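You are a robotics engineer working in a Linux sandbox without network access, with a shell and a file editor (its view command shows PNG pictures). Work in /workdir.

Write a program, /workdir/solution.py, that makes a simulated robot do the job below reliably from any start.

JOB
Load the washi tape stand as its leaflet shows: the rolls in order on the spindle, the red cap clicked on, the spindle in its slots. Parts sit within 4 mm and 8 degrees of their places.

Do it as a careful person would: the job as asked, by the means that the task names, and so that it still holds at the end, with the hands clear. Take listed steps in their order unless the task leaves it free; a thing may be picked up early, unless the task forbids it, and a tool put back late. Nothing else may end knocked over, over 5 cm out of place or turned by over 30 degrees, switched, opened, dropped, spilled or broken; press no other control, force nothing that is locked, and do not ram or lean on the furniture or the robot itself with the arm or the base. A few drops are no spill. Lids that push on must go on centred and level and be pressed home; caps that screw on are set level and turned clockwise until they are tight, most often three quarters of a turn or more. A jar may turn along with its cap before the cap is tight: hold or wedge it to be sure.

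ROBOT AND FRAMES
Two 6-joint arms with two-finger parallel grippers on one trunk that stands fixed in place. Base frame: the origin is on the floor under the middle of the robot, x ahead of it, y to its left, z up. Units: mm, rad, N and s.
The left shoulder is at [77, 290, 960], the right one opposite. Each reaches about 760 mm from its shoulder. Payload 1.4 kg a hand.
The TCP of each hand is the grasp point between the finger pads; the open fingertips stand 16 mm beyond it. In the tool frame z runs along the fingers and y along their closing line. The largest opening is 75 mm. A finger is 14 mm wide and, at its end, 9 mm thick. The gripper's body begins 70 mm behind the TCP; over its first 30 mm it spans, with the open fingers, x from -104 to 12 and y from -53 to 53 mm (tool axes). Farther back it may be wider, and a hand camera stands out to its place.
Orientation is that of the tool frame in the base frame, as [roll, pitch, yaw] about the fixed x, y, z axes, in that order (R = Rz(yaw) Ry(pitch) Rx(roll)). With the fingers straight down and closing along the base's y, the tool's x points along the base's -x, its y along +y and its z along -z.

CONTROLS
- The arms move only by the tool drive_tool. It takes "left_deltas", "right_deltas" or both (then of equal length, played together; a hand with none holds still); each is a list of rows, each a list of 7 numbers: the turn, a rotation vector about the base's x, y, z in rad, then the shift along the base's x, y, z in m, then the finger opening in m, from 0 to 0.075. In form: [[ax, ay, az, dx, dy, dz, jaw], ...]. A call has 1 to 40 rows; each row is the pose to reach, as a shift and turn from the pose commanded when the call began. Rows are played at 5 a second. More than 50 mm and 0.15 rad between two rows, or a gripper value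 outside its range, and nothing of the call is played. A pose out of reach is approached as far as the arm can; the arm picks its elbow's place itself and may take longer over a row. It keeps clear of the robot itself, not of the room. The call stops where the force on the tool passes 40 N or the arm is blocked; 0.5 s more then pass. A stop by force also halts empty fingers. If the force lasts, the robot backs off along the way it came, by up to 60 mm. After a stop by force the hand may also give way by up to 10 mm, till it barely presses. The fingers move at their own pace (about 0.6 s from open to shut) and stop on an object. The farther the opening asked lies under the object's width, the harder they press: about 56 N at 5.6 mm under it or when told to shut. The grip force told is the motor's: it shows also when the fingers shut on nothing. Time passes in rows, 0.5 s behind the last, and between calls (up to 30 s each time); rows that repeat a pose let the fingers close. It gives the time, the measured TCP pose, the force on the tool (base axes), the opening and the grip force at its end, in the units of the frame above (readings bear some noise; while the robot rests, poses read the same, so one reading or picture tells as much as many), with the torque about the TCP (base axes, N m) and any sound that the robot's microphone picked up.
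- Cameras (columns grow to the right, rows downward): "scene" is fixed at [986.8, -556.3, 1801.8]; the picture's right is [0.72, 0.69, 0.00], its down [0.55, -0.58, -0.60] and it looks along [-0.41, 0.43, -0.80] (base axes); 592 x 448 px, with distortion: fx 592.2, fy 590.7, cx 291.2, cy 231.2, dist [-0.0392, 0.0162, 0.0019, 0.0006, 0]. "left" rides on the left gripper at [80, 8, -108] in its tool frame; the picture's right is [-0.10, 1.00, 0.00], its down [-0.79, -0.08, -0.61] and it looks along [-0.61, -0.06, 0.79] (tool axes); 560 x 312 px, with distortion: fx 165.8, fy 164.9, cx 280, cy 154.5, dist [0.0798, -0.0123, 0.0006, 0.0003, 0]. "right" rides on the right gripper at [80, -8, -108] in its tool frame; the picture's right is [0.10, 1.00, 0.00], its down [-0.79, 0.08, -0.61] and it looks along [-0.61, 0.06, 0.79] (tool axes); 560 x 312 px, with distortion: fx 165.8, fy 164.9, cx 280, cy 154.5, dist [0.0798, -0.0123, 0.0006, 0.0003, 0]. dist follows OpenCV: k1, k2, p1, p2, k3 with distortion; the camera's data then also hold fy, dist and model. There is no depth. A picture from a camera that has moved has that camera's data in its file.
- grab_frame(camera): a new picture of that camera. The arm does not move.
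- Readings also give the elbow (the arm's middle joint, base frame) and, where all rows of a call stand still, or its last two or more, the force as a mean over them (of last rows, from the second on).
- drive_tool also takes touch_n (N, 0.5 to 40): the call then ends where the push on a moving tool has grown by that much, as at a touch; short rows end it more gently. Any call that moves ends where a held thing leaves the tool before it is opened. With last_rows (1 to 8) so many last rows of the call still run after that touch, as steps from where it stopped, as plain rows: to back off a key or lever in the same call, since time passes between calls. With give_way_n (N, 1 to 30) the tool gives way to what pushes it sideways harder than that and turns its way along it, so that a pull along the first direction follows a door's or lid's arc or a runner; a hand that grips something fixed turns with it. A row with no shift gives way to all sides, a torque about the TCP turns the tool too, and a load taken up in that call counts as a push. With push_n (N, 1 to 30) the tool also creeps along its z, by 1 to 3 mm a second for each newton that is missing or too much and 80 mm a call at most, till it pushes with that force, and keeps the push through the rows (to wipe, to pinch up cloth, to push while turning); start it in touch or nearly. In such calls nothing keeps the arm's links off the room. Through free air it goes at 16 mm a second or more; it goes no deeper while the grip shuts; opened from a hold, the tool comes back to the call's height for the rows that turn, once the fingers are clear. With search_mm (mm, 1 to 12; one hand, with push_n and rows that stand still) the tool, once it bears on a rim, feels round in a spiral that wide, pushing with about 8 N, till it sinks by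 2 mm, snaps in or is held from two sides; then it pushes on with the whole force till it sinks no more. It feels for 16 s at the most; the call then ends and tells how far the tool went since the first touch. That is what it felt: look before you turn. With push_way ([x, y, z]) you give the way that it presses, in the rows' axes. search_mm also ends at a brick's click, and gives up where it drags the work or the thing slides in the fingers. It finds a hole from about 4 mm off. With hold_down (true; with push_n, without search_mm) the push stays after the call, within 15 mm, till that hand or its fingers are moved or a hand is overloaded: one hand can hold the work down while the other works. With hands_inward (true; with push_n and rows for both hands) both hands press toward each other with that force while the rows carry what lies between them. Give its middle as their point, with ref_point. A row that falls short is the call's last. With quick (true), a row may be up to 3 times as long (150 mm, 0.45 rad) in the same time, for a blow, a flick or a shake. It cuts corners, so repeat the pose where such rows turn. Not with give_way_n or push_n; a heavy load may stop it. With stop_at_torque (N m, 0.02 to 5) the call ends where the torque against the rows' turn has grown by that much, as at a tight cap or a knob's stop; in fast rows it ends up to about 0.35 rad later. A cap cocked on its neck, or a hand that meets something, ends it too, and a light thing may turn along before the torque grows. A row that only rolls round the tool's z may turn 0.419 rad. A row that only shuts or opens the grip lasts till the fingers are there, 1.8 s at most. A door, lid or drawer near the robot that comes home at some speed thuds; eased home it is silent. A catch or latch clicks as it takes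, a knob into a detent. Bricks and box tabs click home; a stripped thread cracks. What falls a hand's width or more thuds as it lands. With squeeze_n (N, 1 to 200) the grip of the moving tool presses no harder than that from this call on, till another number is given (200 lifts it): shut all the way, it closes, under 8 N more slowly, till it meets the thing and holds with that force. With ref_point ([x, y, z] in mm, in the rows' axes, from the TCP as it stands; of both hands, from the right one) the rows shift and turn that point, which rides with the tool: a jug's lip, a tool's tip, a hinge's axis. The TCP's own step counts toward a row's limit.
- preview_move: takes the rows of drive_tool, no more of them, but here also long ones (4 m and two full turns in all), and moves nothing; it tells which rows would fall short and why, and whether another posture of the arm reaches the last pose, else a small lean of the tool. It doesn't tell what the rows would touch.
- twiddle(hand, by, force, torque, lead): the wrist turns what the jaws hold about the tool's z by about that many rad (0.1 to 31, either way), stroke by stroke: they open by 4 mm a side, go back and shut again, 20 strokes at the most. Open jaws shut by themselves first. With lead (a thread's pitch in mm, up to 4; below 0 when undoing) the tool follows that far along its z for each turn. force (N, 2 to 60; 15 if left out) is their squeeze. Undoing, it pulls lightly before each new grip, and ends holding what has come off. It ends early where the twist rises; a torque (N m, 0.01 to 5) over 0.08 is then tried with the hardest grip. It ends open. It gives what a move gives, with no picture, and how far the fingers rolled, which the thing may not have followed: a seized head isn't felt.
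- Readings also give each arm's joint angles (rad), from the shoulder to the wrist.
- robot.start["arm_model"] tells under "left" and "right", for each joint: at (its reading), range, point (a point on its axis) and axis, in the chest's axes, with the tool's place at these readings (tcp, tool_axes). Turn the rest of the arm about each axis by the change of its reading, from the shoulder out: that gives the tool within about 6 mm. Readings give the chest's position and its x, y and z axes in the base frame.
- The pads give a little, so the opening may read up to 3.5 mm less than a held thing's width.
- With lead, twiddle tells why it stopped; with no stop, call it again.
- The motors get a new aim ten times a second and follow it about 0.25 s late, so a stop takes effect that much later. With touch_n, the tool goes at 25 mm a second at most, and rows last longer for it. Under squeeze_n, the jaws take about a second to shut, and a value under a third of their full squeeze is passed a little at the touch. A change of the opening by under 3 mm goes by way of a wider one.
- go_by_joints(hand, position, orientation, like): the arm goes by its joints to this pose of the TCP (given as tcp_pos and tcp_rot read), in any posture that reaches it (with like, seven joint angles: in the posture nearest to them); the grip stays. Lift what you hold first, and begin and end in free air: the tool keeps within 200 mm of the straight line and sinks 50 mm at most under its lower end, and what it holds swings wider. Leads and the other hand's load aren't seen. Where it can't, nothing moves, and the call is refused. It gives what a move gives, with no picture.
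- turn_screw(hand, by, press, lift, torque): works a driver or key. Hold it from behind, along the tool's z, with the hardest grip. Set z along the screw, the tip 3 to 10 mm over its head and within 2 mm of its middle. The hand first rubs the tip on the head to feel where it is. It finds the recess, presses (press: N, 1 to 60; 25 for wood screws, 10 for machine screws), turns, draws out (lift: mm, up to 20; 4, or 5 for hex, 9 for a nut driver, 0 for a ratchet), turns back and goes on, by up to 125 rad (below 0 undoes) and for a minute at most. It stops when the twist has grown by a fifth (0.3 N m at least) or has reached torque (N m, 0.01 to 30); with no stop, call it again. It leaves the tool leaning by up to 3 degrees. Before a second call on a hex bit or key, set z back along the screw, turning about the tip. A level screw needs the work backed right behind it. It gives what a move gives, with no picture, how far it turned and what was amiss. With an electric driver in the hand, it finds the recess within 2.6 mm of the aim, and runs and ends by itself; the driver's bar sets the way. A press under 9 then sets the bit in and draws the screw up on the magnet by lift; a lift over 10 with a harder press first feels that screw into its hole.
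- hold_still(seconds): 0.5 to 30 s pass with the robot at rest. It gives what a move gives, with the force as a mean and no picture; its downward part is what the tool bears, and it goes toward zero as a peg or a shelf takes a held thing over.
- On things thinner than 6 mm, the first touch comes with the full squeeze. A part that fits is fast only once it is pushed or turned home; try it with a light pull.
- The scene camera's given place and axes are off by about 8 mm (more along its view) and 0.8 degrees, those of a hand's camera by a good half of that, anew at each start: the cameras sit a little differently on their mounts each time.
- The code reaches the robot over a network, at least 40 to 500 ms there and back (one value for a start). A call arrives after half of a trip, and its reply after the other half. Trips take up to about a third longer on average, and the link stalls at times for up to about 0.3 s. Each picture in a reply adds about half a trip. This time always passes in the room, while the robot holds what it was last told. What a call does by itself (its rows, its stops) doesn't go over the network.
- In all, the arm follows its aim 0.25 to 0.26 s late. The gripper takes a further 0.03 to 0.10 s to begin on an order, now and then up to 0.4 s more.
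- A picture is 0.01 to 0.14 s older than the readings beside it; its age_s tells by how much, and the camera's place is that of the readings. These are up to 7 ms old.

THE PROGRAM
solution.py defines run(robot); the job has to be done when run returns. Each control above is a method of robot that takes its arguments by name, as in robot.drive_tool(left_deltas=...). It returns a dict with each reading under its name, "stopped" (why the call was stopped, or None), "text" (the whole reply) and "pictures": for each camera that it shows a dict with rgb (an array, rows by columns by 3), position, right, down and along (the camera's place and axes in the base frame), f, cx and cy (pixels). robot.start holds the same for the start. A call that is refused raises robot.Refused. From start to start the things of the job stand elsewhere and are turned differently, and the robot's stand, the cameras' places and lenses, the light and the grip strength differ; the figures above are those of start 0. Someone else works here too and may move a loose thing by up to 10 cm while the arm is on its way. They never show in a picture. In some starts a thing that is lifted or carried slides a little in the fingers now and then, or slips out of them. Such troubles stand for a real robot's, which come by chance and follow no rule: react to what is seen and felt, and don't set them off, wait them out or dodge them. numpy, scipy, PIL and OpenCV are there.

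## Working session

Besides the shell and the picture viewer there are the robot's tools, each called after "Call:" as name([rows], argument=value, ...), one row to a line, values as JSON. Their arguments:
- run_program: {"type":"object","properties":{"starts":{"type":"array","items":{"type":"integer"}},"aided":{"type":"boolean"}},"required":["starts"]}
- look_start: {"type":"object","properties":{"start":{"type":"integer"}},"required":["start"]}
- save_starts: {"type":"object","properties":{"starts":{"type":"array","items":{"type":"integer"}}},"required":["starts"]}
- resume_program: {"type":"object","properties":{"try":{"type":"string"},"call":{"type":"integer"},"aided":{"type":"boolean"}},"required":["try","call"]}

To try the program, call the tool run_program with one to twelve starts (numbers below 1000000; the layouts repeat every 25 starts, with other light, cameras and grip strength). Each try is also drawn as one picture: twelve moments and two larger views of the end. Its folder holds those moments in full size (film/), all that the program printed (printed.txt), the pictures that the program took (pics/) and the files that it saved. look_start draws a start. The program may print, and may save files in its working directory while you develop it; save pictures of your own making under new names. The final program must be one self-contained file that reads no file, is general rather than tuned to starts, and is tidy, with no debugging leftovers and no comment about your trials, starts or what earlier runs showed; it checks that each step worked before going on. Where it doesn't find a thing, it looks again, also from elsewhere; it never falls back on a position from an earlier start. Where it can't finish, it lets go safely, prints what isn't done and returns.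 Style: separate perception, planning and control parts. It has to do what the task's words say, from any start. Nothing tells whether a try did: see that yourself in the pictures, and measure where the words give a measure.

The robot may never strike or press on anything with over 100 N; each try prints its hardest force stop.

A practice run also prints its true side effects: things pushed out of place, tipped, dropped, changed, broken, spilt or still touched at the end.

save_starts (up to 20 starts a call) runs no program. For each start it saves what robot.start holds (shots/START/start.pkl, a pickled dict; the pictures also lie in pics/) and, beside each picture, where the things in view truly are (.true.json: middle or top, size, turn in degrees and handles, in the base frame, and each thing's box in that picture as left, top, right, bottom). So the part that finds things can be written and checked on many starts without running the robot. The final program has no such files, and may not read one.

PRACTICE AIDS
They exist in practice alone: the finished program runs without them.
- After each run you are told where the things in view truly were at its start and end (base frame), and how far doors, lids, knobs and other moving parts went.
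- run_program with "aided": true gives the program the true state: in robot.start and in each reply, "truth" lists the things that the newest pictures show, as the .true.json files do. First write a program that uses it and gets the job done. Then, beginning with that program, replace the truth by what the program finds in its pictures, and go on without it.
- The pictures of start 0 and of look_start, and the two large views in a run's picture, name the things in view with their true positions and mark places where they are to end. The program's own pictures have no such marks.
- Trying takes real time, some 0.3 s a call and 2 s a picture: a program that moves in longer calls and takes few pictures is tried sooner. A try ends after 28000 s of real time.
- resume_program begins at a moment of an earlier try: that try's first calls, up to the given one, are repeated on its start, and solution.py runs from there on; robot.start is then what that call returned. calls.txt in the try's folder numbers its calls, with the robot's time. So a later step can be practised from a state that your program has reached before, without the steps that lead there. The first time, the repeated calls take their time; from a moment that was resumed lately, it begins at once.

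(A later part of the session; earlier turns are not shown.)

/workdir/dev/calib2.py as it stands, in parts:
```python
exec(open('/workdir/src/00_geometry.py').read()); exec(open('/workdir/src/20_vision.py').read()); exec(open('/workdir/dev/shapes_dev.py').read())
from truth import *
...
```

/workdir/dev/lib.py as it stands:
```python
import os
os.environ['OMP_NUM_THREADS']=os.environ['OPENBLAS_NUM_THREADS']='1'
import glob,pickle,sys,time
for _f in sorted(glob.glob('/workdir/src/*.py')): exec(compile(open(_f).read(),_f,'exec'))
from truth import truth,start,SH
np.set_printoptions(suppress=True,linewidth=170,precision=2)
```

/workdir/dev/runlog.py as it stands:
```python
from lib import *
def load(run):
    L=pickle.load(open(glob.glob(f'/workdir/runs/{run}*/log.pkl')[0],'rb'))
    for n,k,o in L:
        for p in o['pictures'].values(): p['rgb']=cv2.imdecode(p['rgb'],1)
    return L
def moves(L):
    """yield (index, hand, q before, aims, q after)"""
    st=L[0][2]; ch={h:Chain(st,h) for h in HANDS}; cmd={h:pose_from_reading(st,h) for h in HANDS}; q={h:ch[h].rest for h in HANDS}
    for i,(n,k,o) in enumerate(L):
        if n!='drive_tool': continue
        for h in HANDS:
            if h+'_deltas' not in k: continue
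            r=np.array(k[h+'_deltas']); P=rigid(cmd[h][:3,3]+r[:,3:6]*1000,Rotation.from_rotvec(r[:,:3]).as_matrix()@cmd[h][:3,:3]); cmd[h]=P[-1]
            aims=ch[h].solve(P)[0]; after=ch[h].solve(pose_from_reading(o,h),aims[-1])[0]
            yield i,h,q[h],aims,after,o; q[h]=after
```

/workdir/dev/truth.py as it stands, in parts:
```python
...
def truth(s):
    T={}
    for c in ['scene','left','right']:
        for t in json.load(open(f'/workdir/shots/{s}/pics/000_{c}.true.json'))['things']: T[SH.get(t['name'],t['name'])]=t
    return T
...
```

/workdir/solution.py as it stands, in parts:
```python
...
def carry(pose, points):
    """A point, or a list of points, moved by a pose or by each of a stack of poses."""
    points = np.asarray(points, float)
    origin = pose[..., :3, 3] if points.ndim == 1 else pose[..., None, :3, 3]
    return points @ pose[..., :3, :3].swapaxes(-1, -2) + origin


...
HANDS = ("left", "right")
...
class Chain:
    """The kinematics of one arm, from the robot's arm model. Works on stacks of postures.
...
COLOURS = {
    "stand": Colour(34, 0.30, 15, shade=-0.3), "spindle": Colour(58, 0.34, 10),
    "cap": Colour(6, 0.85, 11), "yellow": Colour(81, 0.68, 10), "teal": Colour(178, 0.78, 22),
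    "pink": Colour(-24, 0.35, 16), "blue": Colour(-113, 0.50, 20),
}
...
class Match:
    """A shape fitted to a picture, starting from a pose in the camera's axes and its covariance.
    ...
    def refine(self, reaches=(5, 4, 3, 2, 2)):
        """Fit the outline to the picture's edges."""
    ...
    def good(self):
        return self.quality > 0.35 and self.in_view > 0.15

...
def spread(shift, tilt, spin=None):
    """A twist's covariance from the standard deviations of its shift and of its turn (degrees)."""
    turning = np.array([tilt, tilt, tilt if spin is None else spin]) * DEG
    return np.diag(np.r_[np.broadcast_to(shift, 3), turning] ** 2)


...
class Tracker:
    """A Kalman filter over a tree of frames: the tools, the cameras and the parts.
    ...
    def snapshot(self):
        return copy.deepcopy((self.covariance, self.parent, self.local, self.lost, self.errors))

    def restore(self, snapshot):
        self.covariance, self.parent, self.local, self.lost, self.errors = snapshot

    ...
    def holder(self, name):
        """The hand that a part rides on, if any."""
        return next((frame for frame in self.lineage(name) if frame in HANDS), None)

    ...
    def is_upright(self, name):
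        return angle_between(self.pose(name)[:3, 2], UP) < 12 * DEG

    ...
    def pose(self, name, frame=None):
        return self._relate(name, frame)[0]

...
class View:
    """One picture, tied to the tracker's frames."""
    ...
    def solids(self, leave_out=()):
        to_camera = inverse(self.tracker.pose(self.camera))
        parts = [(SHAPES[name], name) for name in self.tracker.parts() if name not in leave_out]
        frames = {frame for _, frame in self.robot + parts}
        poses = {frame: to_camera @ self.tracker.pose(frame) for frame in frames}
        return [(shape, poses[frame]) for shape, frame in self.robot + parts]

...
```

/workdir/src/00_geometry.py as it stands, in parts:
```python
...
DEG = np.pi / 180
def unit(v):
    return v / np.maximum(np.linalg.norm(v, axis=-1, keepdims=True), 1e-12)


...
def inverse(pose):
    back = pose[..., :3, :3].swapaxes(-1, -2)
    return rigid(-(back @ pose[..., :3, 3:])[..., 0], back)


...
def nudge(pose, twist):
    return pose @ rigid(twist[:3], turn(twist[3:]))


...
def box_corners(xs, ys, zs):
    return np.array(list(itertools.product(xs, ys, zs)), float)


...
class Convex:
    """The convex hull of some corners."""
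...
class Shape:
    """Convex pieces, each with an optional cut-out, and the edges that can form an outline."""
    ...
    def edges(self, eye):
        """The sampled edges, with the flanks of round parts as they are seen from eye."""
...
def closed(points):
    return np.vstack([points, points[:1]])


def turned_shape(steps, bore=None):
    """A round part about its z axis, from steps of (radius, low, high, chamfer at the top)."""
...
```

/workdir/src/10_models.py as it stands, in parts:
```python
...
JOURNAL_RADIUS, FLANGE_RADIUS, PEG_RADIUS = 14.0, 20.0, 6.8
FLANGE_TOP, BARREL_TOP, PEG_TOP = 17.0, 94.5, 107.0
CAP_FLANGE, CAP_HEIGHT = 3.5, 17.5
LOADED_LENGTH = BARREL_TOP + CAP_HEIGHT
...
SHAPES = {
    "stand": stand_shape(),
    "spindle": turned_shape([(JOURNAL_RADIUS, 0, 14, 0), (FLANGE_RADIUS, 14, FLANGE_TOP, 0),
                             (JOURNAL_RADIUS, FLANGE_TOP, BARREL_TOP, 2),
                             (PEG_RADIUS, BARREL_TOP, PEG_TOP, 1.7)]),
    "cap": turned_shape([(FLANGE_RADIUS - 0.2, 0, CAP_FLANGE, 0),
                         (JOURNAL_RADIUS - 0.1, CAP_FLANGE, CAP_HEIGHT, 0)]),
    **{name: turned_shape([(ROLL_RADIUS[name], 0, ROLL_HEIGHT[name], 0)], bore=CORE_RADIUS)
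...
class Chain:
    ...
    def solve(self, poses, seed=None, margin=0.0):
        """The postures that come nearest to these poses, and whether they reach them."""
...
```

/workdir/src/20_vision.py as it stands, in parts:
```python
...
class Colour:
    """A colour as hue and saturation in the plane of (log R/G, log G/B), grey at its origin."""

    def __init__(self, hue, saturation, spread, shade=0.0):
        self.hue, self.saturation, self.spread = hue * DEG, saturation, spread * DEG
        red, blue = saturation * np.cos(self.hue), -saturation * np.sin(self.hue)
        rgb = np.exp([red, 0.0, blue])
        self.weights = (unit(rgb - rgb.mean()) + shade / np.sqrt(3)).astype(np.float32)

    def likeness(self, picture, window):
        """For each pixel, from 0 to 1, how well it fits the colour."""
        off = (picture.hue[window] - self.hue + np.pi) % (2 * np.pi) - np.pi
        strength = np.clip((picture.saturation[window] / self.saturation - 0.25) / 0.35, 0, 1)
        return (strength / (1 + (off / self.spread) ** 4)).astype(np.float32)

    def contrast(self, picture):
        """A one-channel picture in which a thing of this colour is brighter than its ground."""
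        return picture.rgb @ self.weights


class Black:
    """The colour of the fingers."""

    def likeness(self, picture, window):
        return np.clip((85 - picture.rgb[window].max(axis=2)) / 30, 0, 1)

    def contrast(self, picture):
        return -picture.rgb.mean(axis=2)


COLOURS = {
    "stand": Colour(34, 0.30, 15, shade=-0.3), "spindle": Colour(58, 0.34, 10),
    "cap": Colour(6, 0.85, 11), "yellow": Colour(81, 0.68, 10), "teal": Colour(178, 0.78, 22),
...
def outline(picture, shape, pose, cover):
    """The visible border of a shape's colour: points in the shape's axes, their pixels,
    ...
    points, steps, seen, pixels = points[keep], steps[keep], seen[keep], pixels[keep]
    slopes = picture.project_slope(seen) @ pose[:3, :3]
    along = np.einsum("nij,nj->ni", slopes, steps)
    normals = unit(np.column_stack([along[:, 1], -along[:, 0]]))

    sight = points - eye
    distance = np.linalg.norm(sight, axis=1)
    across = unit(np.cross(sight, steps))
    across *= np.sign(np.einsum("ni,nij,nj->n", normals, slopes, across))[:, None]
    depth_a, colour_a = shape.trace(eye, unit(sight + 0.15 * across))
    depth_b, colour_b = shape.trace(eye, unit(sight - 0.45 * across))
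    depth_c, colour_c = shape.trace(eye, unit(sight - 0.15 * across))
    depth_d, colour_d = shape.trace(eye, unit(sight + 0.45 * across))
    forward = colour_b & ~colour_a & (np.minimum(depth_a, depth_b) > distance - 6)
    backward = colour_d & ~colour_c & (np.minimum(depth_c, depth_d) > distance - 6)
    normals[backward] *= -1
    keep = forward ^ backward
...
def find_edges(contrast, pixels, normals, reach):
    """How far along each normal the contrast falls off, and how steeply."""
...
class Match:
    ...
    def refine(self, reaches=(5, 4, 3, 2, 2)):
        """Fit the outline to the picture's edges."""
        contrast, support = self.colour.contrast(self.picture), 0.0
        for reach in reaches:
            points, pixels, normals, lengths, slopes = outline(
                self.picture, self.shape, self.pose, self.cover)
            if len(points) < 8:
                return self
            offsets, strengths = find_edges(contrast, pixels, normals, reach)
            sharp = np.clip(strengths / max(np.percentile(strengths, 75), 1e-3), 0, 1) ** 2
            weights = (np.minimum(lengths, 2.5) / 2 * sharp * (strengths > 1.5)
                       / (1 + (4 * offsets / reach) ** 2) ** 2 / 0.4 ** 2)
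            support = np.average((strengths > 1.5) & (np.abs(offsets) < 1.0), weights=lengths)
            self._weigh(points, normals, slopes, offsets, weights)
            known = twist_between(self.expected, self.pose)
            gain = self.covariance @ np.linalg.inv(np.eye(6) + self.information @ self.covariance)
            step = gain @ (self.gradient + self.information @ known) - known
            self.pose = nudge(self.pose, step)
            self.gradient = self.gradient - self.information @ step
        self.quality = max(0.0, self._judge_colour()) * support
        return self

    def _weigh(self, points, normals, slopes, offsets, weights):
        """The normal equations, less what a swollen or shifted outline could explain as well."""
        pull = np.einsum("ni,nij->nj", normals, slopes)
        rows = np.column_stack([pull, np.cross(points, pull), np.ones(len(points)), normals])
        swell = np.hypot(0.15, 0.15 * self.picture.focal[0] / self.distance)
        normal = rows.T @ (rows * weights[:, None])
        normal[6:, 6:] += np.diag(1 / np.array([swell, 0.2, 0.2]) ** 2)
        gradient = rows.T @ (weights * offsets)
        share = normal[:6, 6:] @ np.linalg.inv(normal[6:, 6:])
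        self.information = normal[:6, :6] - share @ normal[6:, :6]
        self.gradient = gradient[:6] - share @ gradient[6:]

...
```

```bash
cd /workdir && ls runs/018_start7/pics | grep png | tail -42 | tr '\n' ' '; cat dev/mont2.py; awk '/PLAN spindle pick/{f=1} f' runs/018_start9/trace.txt | grep -B3 -A0 SETBACK | cut -c1-200; tail -16 runs/018_start7/trace.txt | cut -c1-200
```

```text
212_left.png 213_right.png 215_left.png 216_scene.png 220_left.png 222_left.png 225_scene.png 226_left.png 227_right.png 229_left.png 230_scene.png 234_left.png 238_left.png 240_left.png 244_scene.png 245_left.png 246_right.png 248_left.png 249_scene.png 253_left.png 255_left.png 257_left.png 260_scene.png 261_left.png 262_right.png 264_left.png 265_scene.png 269_left.png 272_left.png 274_left.png 277_scene.png 278_left.png 279_right.png 281_left.png 282_scene.png 286_left.png 288_left.png 290_left.png 293_left.png 294_left.png 295_scene.png 297_scene.png import cv2,numpy as np,sys
ims=[cv2.resize(cv2.imread(f'../shots/{s}/pics/000_scene.png'),(296,224),interpolation=cv2.INTER_AREA) for s in range(25)]
cv2.imwrite('z.png',np.vstack([np.hstack(ims[i:i+5]) for i in range(0,25,5)]))
[191]   look right st92 ca92 bl48 | spindle-stand [ 0.6  2.4 54.7] tilt 90 grip 41 [-32.  -2.  46.] TRUE [ 1.  6. 53.] tilt 90/0
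[192]   glide miss [ 3.8  2.4 10. ] [ 0.6 -1.3  0. ] F [-3.2, -2.4, 1.6]
[193]   look right st86 ca92 bl39 | spindle-stand [ 4.9  4.5 38.9] tilt 92 grip 42 [-33.  -2.  45.] TRUE [ 5.  8. 38.] tilt 93/0
[193] SETBACK the spindle did not go into the slots
--
[213]   look right st93 ca92 bl48 | spindle-stand [ 0.5  2.5 55.1] tilt 90 grip 42 [-32.   0.  46.] TRUE [ 2.  5. 54.] tilt 91/0
[214]   glide miss [ 2.4  2.3 10.9] [ 0.6 -1.1  0.1] F [-3.7, -2.6, 1.8]
[215]   look right st90 ca92 bl38 | spindle-stand [ 3.3  4.8 40.1] tilt 91 grip 42 [-33.  -0.  45.] TRUE [ 4.  8. 39.] tilt 92/0
[215] SETBACK the spindle did not go into the slots
--
[231]   look right st92 ca92 bl47 | spindle-stand [ 1.1  1.8 54.8] tilt 90 grip 42 [-33.  -0.  46.] TRUE [ 2.  4. 54.] tilt 91/0
[232]   glide miss [ 2.2  2.1 10.4] [ 0.7 -0.9  0.2] F [-2.3, -0.7, 0.2]
[233]   look right st92 ca91 bl37 | spindle-stand [ 2.7  4.8 39.7] tilt 92 grip 42 [-34.   1.  45.] TRUE [ 4.  7. 39.] tilt 92/0
[233] SETBACK the spindle did not go into the slots
[248]   travel left 2 [464. -24. 839.] miss [ 0.2  1.2 -4.5] [0.4 0.8 0.1] F [1.4, -1.3, -1.9]
[250]   look left  st94 ca93 te17!0.1 bl50 | spindle-stand [-0.2 -1.3 69.2] tilt 90 grip 47 [-33.   1.  44.] TRUE [-2. -4. 70.] tilt 92/0
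[250]   look scene st88 sp38 ca1!0.2 ye78 te80 pi47 bl50 | spindle-stand [-0.1 -1.4 69.2] tilt 90 grip 46 [-33.   1.  44.] TRUE [-2. -4. 70.] tilt 92/0
[253]   settle miss [-0.1 -0.7 -0.5] [-0.1 -0.  -0.1] F [-0.5, -0.5, -0.1]
[254]   look left  st89 ca92 te21!0.1 bl49 | spindle-stand [ 0.9 -2.6 55.6] tilt 90 grip 47 [-33.   1.  44.] TRUE [-1. -4. 57.] tilt 92/0
[255]   glide miss [0.3 2.3 0.4] [ 0.  -0.2  0.3] F [-1.2, 0.8, -0.7]
[256]   look left  st80 ca96 te24!0.1 bl48 | spindle-stand [ 0.5 -0.3 28.6] tilt 90 grip 47 [-33.   0.  44.] TRUE [-1. -2. 30.] tilt 92/0
[257]   glide miss [0.7 0.7 0.9] [-0.1 -0.2  0.1] F [0.2, -0.1, -1.1]
[258]   look left  st69 ca96 bl38 | spindle-stand [ 2.2 -1.7 14.1] tilt 88 grip 44 [-32.   2.  46.] TRUE [ 0. -4. 15.] tilt 90/0
[259]   jaw 64 63.6
[260]   glide miss [ 1.6  0.3 -2.5] [-0.2 -0.1 -0.1] F [0.7, -0.3, -1.3]
[261]   look left  st87 ca97 ye28!0.2 te60 pi44 bl65
[263]   look left  st86 ca97 ye30!0.1 te70 pi49 bl74
[263]   look scene st67 sp67 ca24!0.2 ye83 te82 pi60 bl62
[264]   travel left 2 [ 239.  315. 1016.] miss [-0.7  0.5  0.6] [-0.1 -0.2 -0. ] F [0.4, -1.7, 0.1]
[265]   look scene st66 sp68 ca22!0.2 ye86 te84 pi61 bl67
```

```bash
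cd /workdir/dev && cat > show.py <<'EOF'
# show.py run out.png scale idx[:x0,y0,x1,y1] ...
from runlog import *
L=load(sys.argv[1]); sc=float(sys.argv[3]); ims=[]
for a in sys.argv[4:]:
    i,_,box=a.partition(':'); p=list(L[int(i)][2]['pictures'].values())[0]; im=p['rgb'][...,::-1]
    if box: x0,y0,x1,y1=map(int,box.split(',')); im=im[y0:y1,x0:x1]
    im=np.clip(im*(130/np.percentile(im,80)),0,255).astype(np.uint8)
    ims.append(cv2.resize(im,None,fx=sc,fy=sc,interpolation=cv2.INTER_CUBIC))
h=max(i.shape[0] for i in ims); ims=[cv2.copyMakeBorder(i,0,h-i.shape[0],0,4,0) for i in ims]
cv2.imwrite(sys.argv[2],np.hstack(ims))
EOF
python3 show.py 018_start7 a.png 3 177:170,40,400,280 180:260,200,420,340; python3 - <<'EOF'
from runlog import *
for s in (0,3): print({k:(t['size'],t['centre']) for k,t in truth(s).items() if k in SHAPES})
L=load('018_start7')
for i in (124,125,126,127,128,129,130,177,265):
    if L[i][2].get('truth'): print(i,{SH[t['name']][:2]:(t['centre'],t.get('tilt')) for t in L[i][2]['truth'] if t['name'] in SH and 'leaflet' not in t['name']})
EOF
```

```text
{'stand': ([116.0, 80.0, 62.0], [509.0, -90.0, 761.0]), 'spindle': ([40.0, 40.0, 107.0], [476.0, 54.0, 783.0]), 'yellow': ([47.0, 47.0, 15.0], [597.0, 11.0, 737.0]), 'teal': ([51.0, 51.0, 25.0], [689.0, -110.0, 742.0]), 'pink': ([45.0, 45.0, 15.0], [342.0, 104.0, 737.0]), 'blue': ([49.0, 49.0, 20.0], [374.0, -152.0, 740.0]), 'cap': ([39.0, 39.0, 18.0], [367.0, -20.0, 739.0])}
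{'stand': ([116.0, 80.0, 62.0], [525.0, 16.0, 761.0]), 'spindle': ([40.0, 40.0, 107.0], [502.0, 186.0, 783.0]), 'yellow': ([47.0, 47.0, 15.0], [405.0, 209.0, 737.0]), 'teal': ([51.0, 51.0, 25.0], [383.0, 41.0, 742.0]), 'pink': ([45.0, 45.0, 15.0], [326.0, 107.0, 737.0]), 'blue': ([49.0, 49.0, 20.0], [261.0, 186.0, 740.0]), 'cap': ([39.0, 39.0, 18.0], [341.0, 260.0, 739.0])}
124 {'st': ([473.0, -34.0, 761.0], 0), 'sp': ([466.0, 112.0, 783.0], 0), 'ye': ([466.0, 111.0, 755.0], 0), 'te': ([465.0, 112.0, 775.0], 0), 'pi': ([465.0, 112.0, 795.0], 0), 'bl': ([467.0, 113.0, 813.0], 0), 'ca': ([466.0, 112.0, 837.0], 1)}
125 {'st': ([473.0, -34.0, 761.0], 0), 'sp': ([466.0, 112.0, 784.0], 1), 'ye': ([466.0, 112.0, 755.0], 1), 'te': ([465.0, 112.0, 775.0], 1), 'pi': ([465.0, 113.0, 795.0], 1), 'bl': ([466.0, 113.0, 813.0], 1), 'ca': ([465.0, 112.0, 835.0], 1)}
126 {'st': ([473.0, -34.0, 761.0], 0), 'sp': ([465.0, 112.0, 784.0], 1), 'ye': ([466.0, 112.0, 755.0], 1), 'te': ([465.0, 112.0, 775.0], 1), 'pi': ([465.0, 113.0, 795.0], 1), 'bl': ([465.0, 113.0, 813.0], 1), 'ca': ([465.0, 112.0, 834.0], 1)}
127 {'st': ([473.0, -34.0, 761.0], 0), 'sp': ([465.0, 112.0, 784.0], 1), 'ye': ([466.0, 112.0, 756.0], 1), 'te': ([465.0, 112.0, 775.0], 1), 'pi': ([465.0, 113.0, 795.0], 1), 'bl': ([466.0, 113.0, 813.0], 1), 'ca': ([465.0, 112.0, 834.0], 1)}
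128 {'st': ([473.0, -34.0, 761.0], 0), 'sp': ([466.0, 112.0, 783.0], 0), 'ye': ([466.0, 112.0, 755.0], 0), 'te': ([465.0, 112.0, 775.0], 0), 'pi': ([465.0, 113.0, 795.0], 0), 'bl': ([466.0, 113.0, 813.0], 0), 'ca': ([466.0, 112.0, 834.0], 0)}
129 {'st': ([473.0, -34.0, 761.0], 0), 'sp': ([466.0, 112.0, 783.0], 0), 'ye': ([466.0, 112.0, 755.0], 0), 'te': ([465.0, 112.0, 775.0], 0), 'pi': ([465.0, 113.0, 795.0], 0), 'bl': ([466.0, 113.0, 813.0], 0), 'ca': ([466.0, 112.0, 834.0], 0)}
130 {'st': ([473.0, -34.0, 761.0], 0), 'sp': ([466.0, 112.0, 783.0], 0), 'ye': ([466.0, 112.0, 755.0], 0), 'te': ([465.0, 112.0, 775.0], 0), 'pi': ([465.0, 113.0, 795.0], 0), 'bl': ([466.0, 113.0, 813.0], 0), 'ca': ([466.0, 112.0, 834.0], 0)}
177 {'st': ([473.0, -35.0, 761.0], 0), 'sp': ([473.0, -39.0, 798.0], 93), 'ye': ([473.0, -67.0, 799.0], 92), 'te': ([473.0, -46.0, 798.0], 90), 'pi': ([473.0, -25.0, 797.0], 93), 'bl': ([473.0, -8.0, 796.0], 93), 'ca': ([473.0, 11.0, 796.0], 93)}
265 {'st': ([473.0, -35.0, 761.0], 0), 'sp': ([473.0, -39.0, 776.0], 90), 'ye': ([474.0, -67.0, 775.0], 90), 'te': ([474.0, -45.0, 775.0], 90), 'pi': ([473.0, -25.0, 775.0], 90), 'bl': ([473.0, -7.0, 775.0], 90), 'ca': ([473.0, 12.0, 776.0], 90)}
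```

View /workdir/dev/a.png

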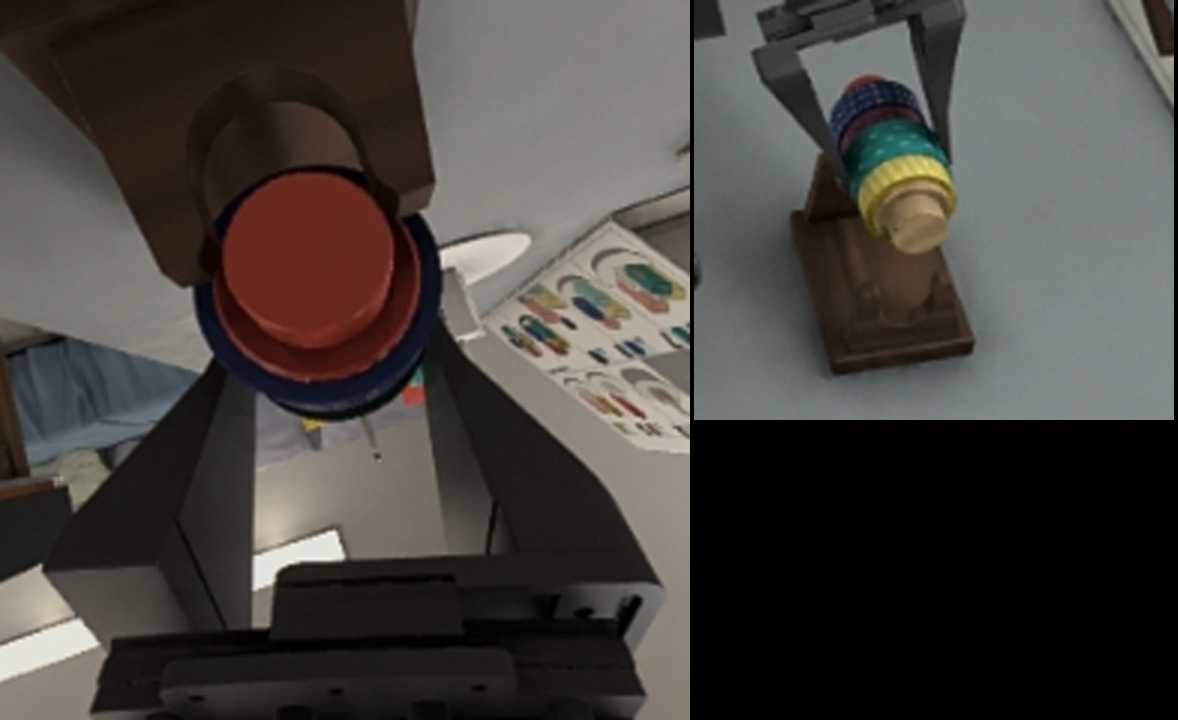

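```bash
cd /workdir/dev && cat > replay.py <<'EOF'
# replays a logged run through the solution.py of that run; dumps tracker state before each look
from runlog import *
import copy, re
run=sys.argv[1]; L=load(run)
src=open(glob.glob(f'/workdir/runs/{run}*/solution.py')[0]).read().split('# ---- DEV WRAPPER')[0]
G={'__name__':'__main__'}; exec(compile(src,'s','exec'),G)
class Fake:
    start=L[0][2]; i=0
    class Refused(Exception): pass
    def __getattr__(s,n):
        def f(**k):
            s.i+=1; assert L[s.i][0]==n,(s.i,n,L[s.i][0]); return L[s.i][2]
        return f
R=Fake(); out=[]; f0=G['View'].follow_all
def fa(v):
    f0(v); tr=v.tracker
    i=max(j for j in range(R.i+1) if v.source in L[j][2]['pictures'])
    out.append((i,v.source,tr.snapshot(),dict(tr.joints),dict(tr.openings),set(v.seen)))
G['View'].follow_all=fa
try: G['run'](R)
except (AssertionError,IndexError) as e: print('diverged',e)
pickle.dump(out,open(f'/tmp/states_{run}.pkl','wb')); print(len(out))
EOF
(python3 replay.py 018_start7 | tail -2 & python3 replay.py 018_start9 | tail -2; wait)
cat > states.py <<'EOF'
from runlog import *
def states(run):
    L=load(run); st=L[0][2]; tr=Tracker(st,{h:Chain(st,h) for h in HANDS})
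    for i,src,snap,joints,openings,seen in pickle.load(open(f'/tmp/states_{run}.pkl','rb')):
        tr.restore(snap); tr.joints,tr.openings=joints,openings
        T={SH[t['name']]:t for t in L[i][2].get('truth',[]) if t['name'] in SH}
        yield i,src,tr,L[i][2]['pictures'][src],T,seen
EOF
cat > t_bias.py <<'EOF'
from states import *
for run in sys.argv[1:]:
  rows=[]
  for i,src,tr,pic,T,seen in states(run):
    if not (tr.holder('spindle') or tr.parent['spindle']=='stand') or tr.is_upright('spindle') or not all(k in T for k in('stand','spindle','cap')): continue
    ax=tr.pose('spindle')[:3,2]; mid=lambda k,p=None: carry(tr.pose(k) if p is None else p,SHAPES[k].middle)
    e=lambda a,b: (mid(a)-mid(b)-np.array(T[a]['centre'])+T[b]['centre'])@ax
    v=View(tr,src,pic); cam=tr.pose(v.camera); P={}
    for n in ('stand','cap','yellow','teal','blue','spindle'):
        m=Match(v.picture,SHAPES[n],COLOURS[n],tr.pose(n,v.camera),spread(4,3),v.solids([n]))
        if m.pixels>12 and m.refine().good(): P[n]=cam@m.pose
    d=lambda n: (mid(n,P[n])-mid(n))@ax if n in P else np.nan
    rows.append((HANDS.index(src) if src in HANDS else 2, tr.parent['spindle']=='stand', e('spindle','stand'),e('cap','stand'),e('cap','spindle'),*[d(n) for n in('stand','cap','yellow','teal','blue','spindle')]))
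  r=np.array(rows,float); print(run,'cam,in stand, err sp-st, ca-st, ca-sp | free fit minus filter: stand cap yellow teal blue spindle')
  for k in np.unique(r[:,:2],axis=0): s=r[(r[:,:2]==k).all(1)]; print(len(s),np.nanmean(s,0))
EOF
python3 -W ignore t_bias.py 018_start7 018_start9
```

```text
Done: the rolls and the cap are on the spindle, and it lies in the stand.
105
Done: the rolls and the cap are on the spindle, and it lies in the stand.
114
018_start7 cam,in stand, err sp-st, ca-st, ca-sp | free fit minus filter: stand cap yellow teal blue spindle
35 [ 0.    0.    2.41  2.28 -0.14 -0.11  0.19   nan   nan -0.1    nan]
2 [ 0.    1.    1.17  0.74 -0.43 -0.04  0.28   nan  0.71 -0.64   nan]
6 [ 1.    0.    2.49  2.59  0.09  0.9    nan  0.05 -0.68   nan -0.03]
13 [ 2.    0.    2.33  2.15 -0.18  1.     nan -0.22 -0.05  0.14  0.38]
2 [ 2.    1.    0.56  0.24 -0.32  0.83   nan -0.15 -0.26  0.08 -1.  ]
018_start9 cam,in stand, err sp-st, ca-st, ca-sp | free fit minus filter: stand cap yellow teal blue spindle
3 [ 0.    0.    2.62  2.31 -0.32   nan   nan   nan   nan   nan   nan]
21 [ 1.    0.    2.82  2.35 -0.47 -0.24  0.21   nan   nan -0.1    nan]
2 [ 1.    1.    3.6   3.01 -0.59 -0.04 -0.09   nan  0.14  0.74   nan]
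7 [ 2.    0.    2.54  2.1  -0.44 -0.38 -0.81  0.01   nan  0.52   nan]
2 [ 2.    1.    2.73  2.18 -0.55 -0.47 -0.74  0.16 -0.13  0.03   nan]
```

```bash
cd /workdir/dev && cat > calib4.py <<'EOF'
from states import *
from scipy.spatial import cKDTree
def stand(p):
    length,width,base,xin,xout,hb,ht,top,sr,sc,mouth,mz=p
    rim = np.array([(length, width), (-length, width), (-length, -width), (length, -width)])
    pieces = [(Convex(box_corners((-length, length), (-width, width), (0, base))), None)]
    lines = [closed(np.column_stack([rim, np.full(4, z)])) for z in (0, base)]
    lines += [np.array([(x, y, 0), (x, y, base)]) for x, y in rim]
    slot = [(sr * np.cos(a), sc - sr * np.sin(a)) for a in np.linspace(0, np.pi, 13)]
    horn = [(hb, base), (ht, top), (mouth, top), (sr, mz)]
    face = horn + slot + [(-y, z) for y, z in horn[::-1]]
    notch = slot + [(y, top + 1) for y in (-sr, sr)]
    slab=lambda profile, xs: np.array([(x, y, z) for x in xs for y, z in profile], float)
    for side in (-1, 1):
        xs = (xin * side, xout * side)
        pieces.append((Convex(slab(face, xs)), Convex(slab(notch, ((xin-1) * side, (xout+1) * side)))))
        lines += [slab(face, [x]) for x in xs] + [slab([face[i]], xs) for i in (1, -2)]
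    return Shape(pieces, lines)
def cap(p):
    rj,rf,hf,H=p; return turned_shape([(rf,0,hf,0),(rj,hf,H,0)])
name=sys.argv[1]
make,p,sd={'stand':(stand,[57.6,39.9,14,45,54.7,32,24,61.8,15,46,19,57],[.05,2,2,2,2,2,2,2,2,2,.01,.01]),'cap':(cap,[13.9,19.8,3.5,17.5],[.01,2,2,2])}[name]
p=np.array(p,float); p0=p.copy(); sd=np.array(sd); items=[]
for run in sys.argv[2:]:
    last=None
    for i,src,tr,pic,T,seen in states(run):
        if src=='scene' or name not in seen: continue
        pose=tr.pose(name,src+' camera')
        if np.linalg.norm(carry(pose,SHAPES[name].middle))>260 or (last is not None and np.linalg.norm(pose-last)<(25 if name=='stand' else 3)): continue
        last=pose; v=View(tr,src,pic); items.append([v.picture,pose,v.picture.cover(v.solids([name]),(slice(0,312),slice(0,560)))])
print(len(items))
for it in range(5):
    S=make(p); D=[make(p+0.4*e) for e in np.eye(len(p))]; A=np.diag(1/sd**2); b=(p0-p)/sd**2; rs=[]; back=[]
    for item in items:
        pic,pose,cover=item; pts,px,nr,ln,sl=outline(pic,S,pose,cover)
        if len(pts)<20: continue
        off,st=find_edges(COLOURS[name].contrast(pic),px,nr,4 if it<2 else 2.5)
        w=np.minimum(ln,2.5)/2*np.clip(st/np.percentile(st,75),0,1)**2*(st>1.5)/(1+(off/(1.5 if it<2 else .8))**2)**2/.4**2
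        J=[]
        for d in D:
            q=d.edges(inverse(pose)[:3,3]); k=cKDTree(q[0]).query(pts)[1]; dv=q[0][k]-pts; t=unit(q[1][k]); dv-=t*(dv*t).sum(1)[:,None]
            J.append(np.einsum('ni,nij,nj->n',nr,sl,dv)/0.4)
        pull=np.einsum('ni,nij->nj',nr,sl); J=np.array(J).T; K=np.column_stack([pull,np.cross(pts,pull),np.ones(len(pts))])
        N=K.T@(K*w[:,None])+np.diag([.04]*3+[200]*3+[1/.2**2]); C=J.T@(K*w[:,None]); g=K.T@(w*off)
        A+=J.T@(J*w[:,None])-C@np.linalg.solve(N,C.T); b+=J.T@(w*off)-C@np.linalg.solve(N,g); back.append((item,N,C,g)); rs.append(np.average(off**2,weights=w+1e-9))
    dp=np.linalg.solve(A,b); p+=dp
    for item,N,C,g in back: item[1]=nudge(item[1],np.linalg.solve(N,g-C.T@dp)[:6])
    print(p,np.sqrt(np.mean(rs)).round(3),flush=True)
EOF
(python3 calib4.py stand 018_start7 018_start9 > a.txt & python3 calib4.py cap 018_start7 018_start9 > b.txt; wait); cat a.txt b.txt
```

```text
32
[57.61 39.6  13.38 45.17 54.76 31.93 23.88 61.11 15.08 45.8  19.   57.  ] 0.318
[57.61 39.61 12.88 45.2  54.77 31.94 23.88 60.62 15.09 45.33 19.   57.  ] 0.236
[57.6  39.62 12.66 45.21 54.76 31.96 23.88 60.41 15.08 45.1  19.   57.  ] 0.204
[57.6  39.63 12.49 45.21 54.75 31.97 23.89 60.24 15.08 44.94 19.   57.  ] 0.201
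[57.6  39.63 12.39 45.21 54.74 31.97 23.9  60.15 15.09 44.85 19.   57.  ] 0.2
35
[13.9  19.87  2.32 16.07] 0.292
[13.9  19.87  1.8  15.6 ] 0.233
[13.9  19.87  1.56 15.41] 0.151
[13.9  19.86  1.28 15.19] 0.147
[13.9  19.86  1.01 15.  ] 0.148
```

```bash
cd /workdir/dev && cat > calib5.py <<'EOF'
from states import *
names=list(SHAPES)
for run in sys.argv[1:]:
  AB={c:[np.diag([1/1.**2]*14),np.zeros(14)] for c in('hand','scene')}
  for i,src,tr,pic,T,seen in states(run):
    use=[n for n in seen if n in T and (tr.parent[n] is None or n=='cap' or tr.holder(n) is None and tr.parent['spindle'] is None)]
    if len(use)<2: continue
    v=View(tr,src,pic); cam=tr.pose(v.camera); rows=[];ws=[];offs=[]; m=len(use); W=14+6+6*m; prior=np.zeros(W); g0=np.zeros(W); prior[14:17]=1/15**2; prior[17:20]=1/.03**2
    for j,n in enumerate(use):
        M=Match(v.picture,SHAPES[n],COLOURS[n],tr.pose(n,v.camera),spread(2,1.5),v.solids([n])).refine()
        pts,px,nr,ln,sl=outline(v.picture,SHAPES[n],M.pose,M.cover); c=20+6*j
        prior[c:c+3]=1/.35**2; prior[c+3:c+6]=1/(.02 if tr.parent[n] else .01)**2
        if len(pts)<10: continue
        off,st=find_edges(COLOURS[n].contrast(v.picture),px,nr,2); w=np.minimum(ln,2.5)/2*np.clip(st/np.percentile(st,75),0,1)**2*(st>1.5)/(1+(off/.7)**2)**2/.5**2
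        P=cam@M.pose; mid=SHAPES[n].middle; pull=np.einsum('ni,nij->nj',nr,sl); pw=pull@P[:3,:3].T; r=np.zeros((len(pts),W)); k=names.index(n)
        r[:,k]=1; r[:,7+k]=np.linalg.norm(pull,axis=1)
        r[:,14:17]=pw; r[:,17:20]=np.cross(carry(P,pts)-cam[:3,3],pw); r[:,c:c+3]=pw; r[:,c+3:c+6]=np.cross(pts-mid,pull)
        tc=np.array(T[n]['centre'])
        if tr.parent[n] is None and T[n].get('tilt',0)==0: tc[2]=730+mid[2]
        rows.append(r); ws.append(w); offs.append(off-pw@(tc-carry(P,mid)))
    if len(rows)<2: continue
    r,w,o=np.vstack(rows),np.concatenate(ws),np.concatenate(offs); N=r.T@(r*w[:,None])+np.diag(prior); g=r.T@(w*o)
    sh=N[:14,14:]@np.linalg.inv(N[14:,14:]); ab=AB['scene' if src=='scene' else 'hand']; ab[0]+=N[:14,:14]-sh@N[14:,:14]; ab[1]+=g[:14]-sh@g[14:]
  print(run,names)
  x=np.linalg.solve(*AB['hand']); print(' hand px',x[:7],'mm',x[7:]); print(' scene px',np.linalg.solve(AB['scene'][0][:7,:7],AB['scene'][1][:7]))
EOF
(python3 calib5.py 018_start7 > a.txt & python3 calib5.py 018_start9 > b.txt; wait); cat a.txt b.txt
```

```text
018_start7 ['stand', 'spindle', 'cap', 'yellow', 'teal', 'pink', 'blue']
 hand px [-0.4  -0.04 -0.98 -0.44 -0.07  0.09 -0.14] mm [0.16 0.09 0.98 0.59 0.1  0.09 0.16]
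 scene px [-0.25 -0.1  -0.15  0.14  0.01  0.16  0.08]
018_start9 ['stand', 'spindle', 'cap', 'yellow', 'teal', 'pink', 'blue']
 hand px [-0.3   0.03 -0.73 -0.01 -0.17  0.05 -0.15] mm [-0.07 -0.04  0.82  0.11  0.18  0.11  0.08]
 scene px [-0.23 -0.08 -0.05  0.16  0.13  0.15  0.19]
```

```bash
cd /workdir && python3 - <<'EOF'
p='src/10_models.py'; s=open(p).read()
s=s.replace("CAP_FLANGE, CAP_HEIGHT = 3.5, 17.5","CAP_FLANGE, CAP_HEIGHT = 4.0, 18.0")
s=s.replace('''[(FLANGE_RADIUS - 0.2, 0, CAP_FLANGE, 0),
                         (JOURNAL_RADIUS - 0.1, CAP_FLANGE, CAP_HEIGHT, 0)]''','''[(FLANGE_RADIUS + 0.2, 0, CAP_FLANGE, 0),
                         (JOURNAL_RADIUS + 0.15, CAP_FLANGE, CAP_HEIGHT, 0)]''')
open(p,'w').write(s)
p='src/20_vision.py'; s=open(p).read()
s=s.replace('''    """A colour as hue and saturation in the plane of (log R/G, log G/B), grey at its origin."""

    def __init__(self, hue, saturation, spread, shade=0.0):
        self.hue, self.saturation, self.spread = hue * DEG, saturation, spread * DEG
''','''    """A colour as hue and saturation in the plane of (log R/G, log G/B), grey at its origin.
    A dark one stands out by its shade too, and its edges show so many pixels inset."""

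    def __init__(self, hue, saturation, spread, shade=0.0, inset=0.0):
        self.hue, self.saturation, self.spread = hue * DEG, saturation, spread * DEG
        self.inset = inset
''')
s=s.replace('''    """The colour of the fingers."""
''','''    """The colour of the fingers."""

    inset = 0.0
''')
s=s.replace("shade=-0.3)","shade=-0.3, inset=0.3)")
s=s.replace('''            offsets, strengths = find_edges(contrast, pixels, normals, reach)
''','''            offsets, strengths = find_edges(contrast, pixels - self.colour.inset * normals,
                                            normals, reach)
''')
open(p,'w').write(s)
EOF
cd dev; python3 -W ignore t_bias.py 018_start7 018_start9 & python3 calib5.py 018_start9 > b.txt; wait; cat b.txt
```

```text
018_start7 cam,in stand, err sp-st, ca-st, ca-sp | free fit minus filter: stand cap yellow teal blue spindle
35 [ 0.    0.    2.41  2.53  0.11  0.31 -1.75   nan   nan -0.3    nan]
2 [ 0.    1.    1.17  0.99 -0.18  0.47 -1.68   nan  0.71 -0.64   nan]
6 [ 1.    0.    2.49  2.84  0.34  0.06   nan  0.05 -0.68   nan -0.03]
13 [ 2.    0.    2.33  2.4   0.07 -0.31   nan -0.22 -0.05  0.14  0.38]
2 [ 2.    1.    0.56  0.49 -0.07 -0.27   nan -0.15 -0.26  0.08 -1.  ]
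018_start9 cam,in stand, err sp-st, ca-st, ca-sp | free fit minus filter: stand cap yellow teal blue spindle
3 [ 0.    0.    2.62  2.56 -0.07   nan   nan   nan   nan   nan   nan]
21 [ 1.    0.    2.82  2.6  -0.22  0.13 -1.87   nan   nan -0.11   nan]
2 [ 1.    1.    3.6   3.26 -0.34  0.49 -1.58   nan  0.14  0.74   nan]
7 [ 2.    0.    2.54  2.35 -0.19  0.23 -1.25  0.01   nan  0.59   nan]
2 [ 2.    1.    2.73  2.43 -0.3   0.47 -0.98  0.16 -0.13  0.     nan]
018_start9 ['stand', 'spindle', 'cap', 'yellow', 'teal', 'pink', 'blue']
 hand px [-0.31  0.03 -0.64 -0.   -0.16  0.05 -0.16] mm [-0.07 -0.05  0.4   0.11  0.17  0.11  0.08]
 scene px [-0.24 -0.08 -0.19  0.16  0.13  0.15  0.19]
```

```bash
cd /workdir/dev && python3 show.py 018_start9 a.png 1.2 17 30; grep -n -E "PLAN|SETBACK|retry|find" ../runs/018_start9/trace.txt | cut -c1-120 | sed -n 8,40p
```

```text
38:[33] PLAN yellow deliver 0.0 right 40 [661. -40. 752.] [410. -10. 765.]
52:[50] PLAN teal pick 0.0 right 20 [ 577. -241.  730.] 
59:[58]   find teal  True [ 626. -221.  730.]
60:[58] SETBACK the teal moved
66:[63] PLAN teal pick 2.1 right 28 [ 626. -221.  730.] 
76:[74] PLAN teal deliver 0.0 right 29 [ 623. -221.  746.] [411. -10. 764.]
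90:[91] PLAN pink pick 0.6 left 20 [557. 112. 730.] 
101:[101] PLAN pink deliver 0.7 left 21 [554. 113. 751.] [411. -10. 789.]
113:[114] PLAN blue pick 0.0 right 12 [328.  48. 730.] 
124:[126] PLAN blue deliver 0.0 right 12 [330.  49. 755.] [411. -10. 805.]
138:[141] PLAN cap pick 0.0 left 12 [419.  90. 730.] 
149:[152] PLAN cap deliver 0.0 left 13 [417.  90. 754.] [409. -10. 825.]
166:[169] PLAN spindle pick 0.7 right 40 [409. -12. 730.] 
177:[180] PLAN spindle deliver 0.2 right 40 [409. -12. 751.] [555. -27. 775.]
187:[193] SETBACK the spindle did not go into the slots
192:[198] PLAN spindle deliver 0.2 right 42 [561. -22. 841.] [555. -27. 775.]
204:[215] SETBACK the spindle did not go into the slots
209:[220] PLAN spindle deliver 0.1 right 42 [561. -22. 838.] [555. -27. 775.]
219:[233] SETBACK the spindle did not go into the slots
224:[238] PLAN spindle deliver 0.1 right 42 [559. -23. 839.] [555. -27. 775.]
```

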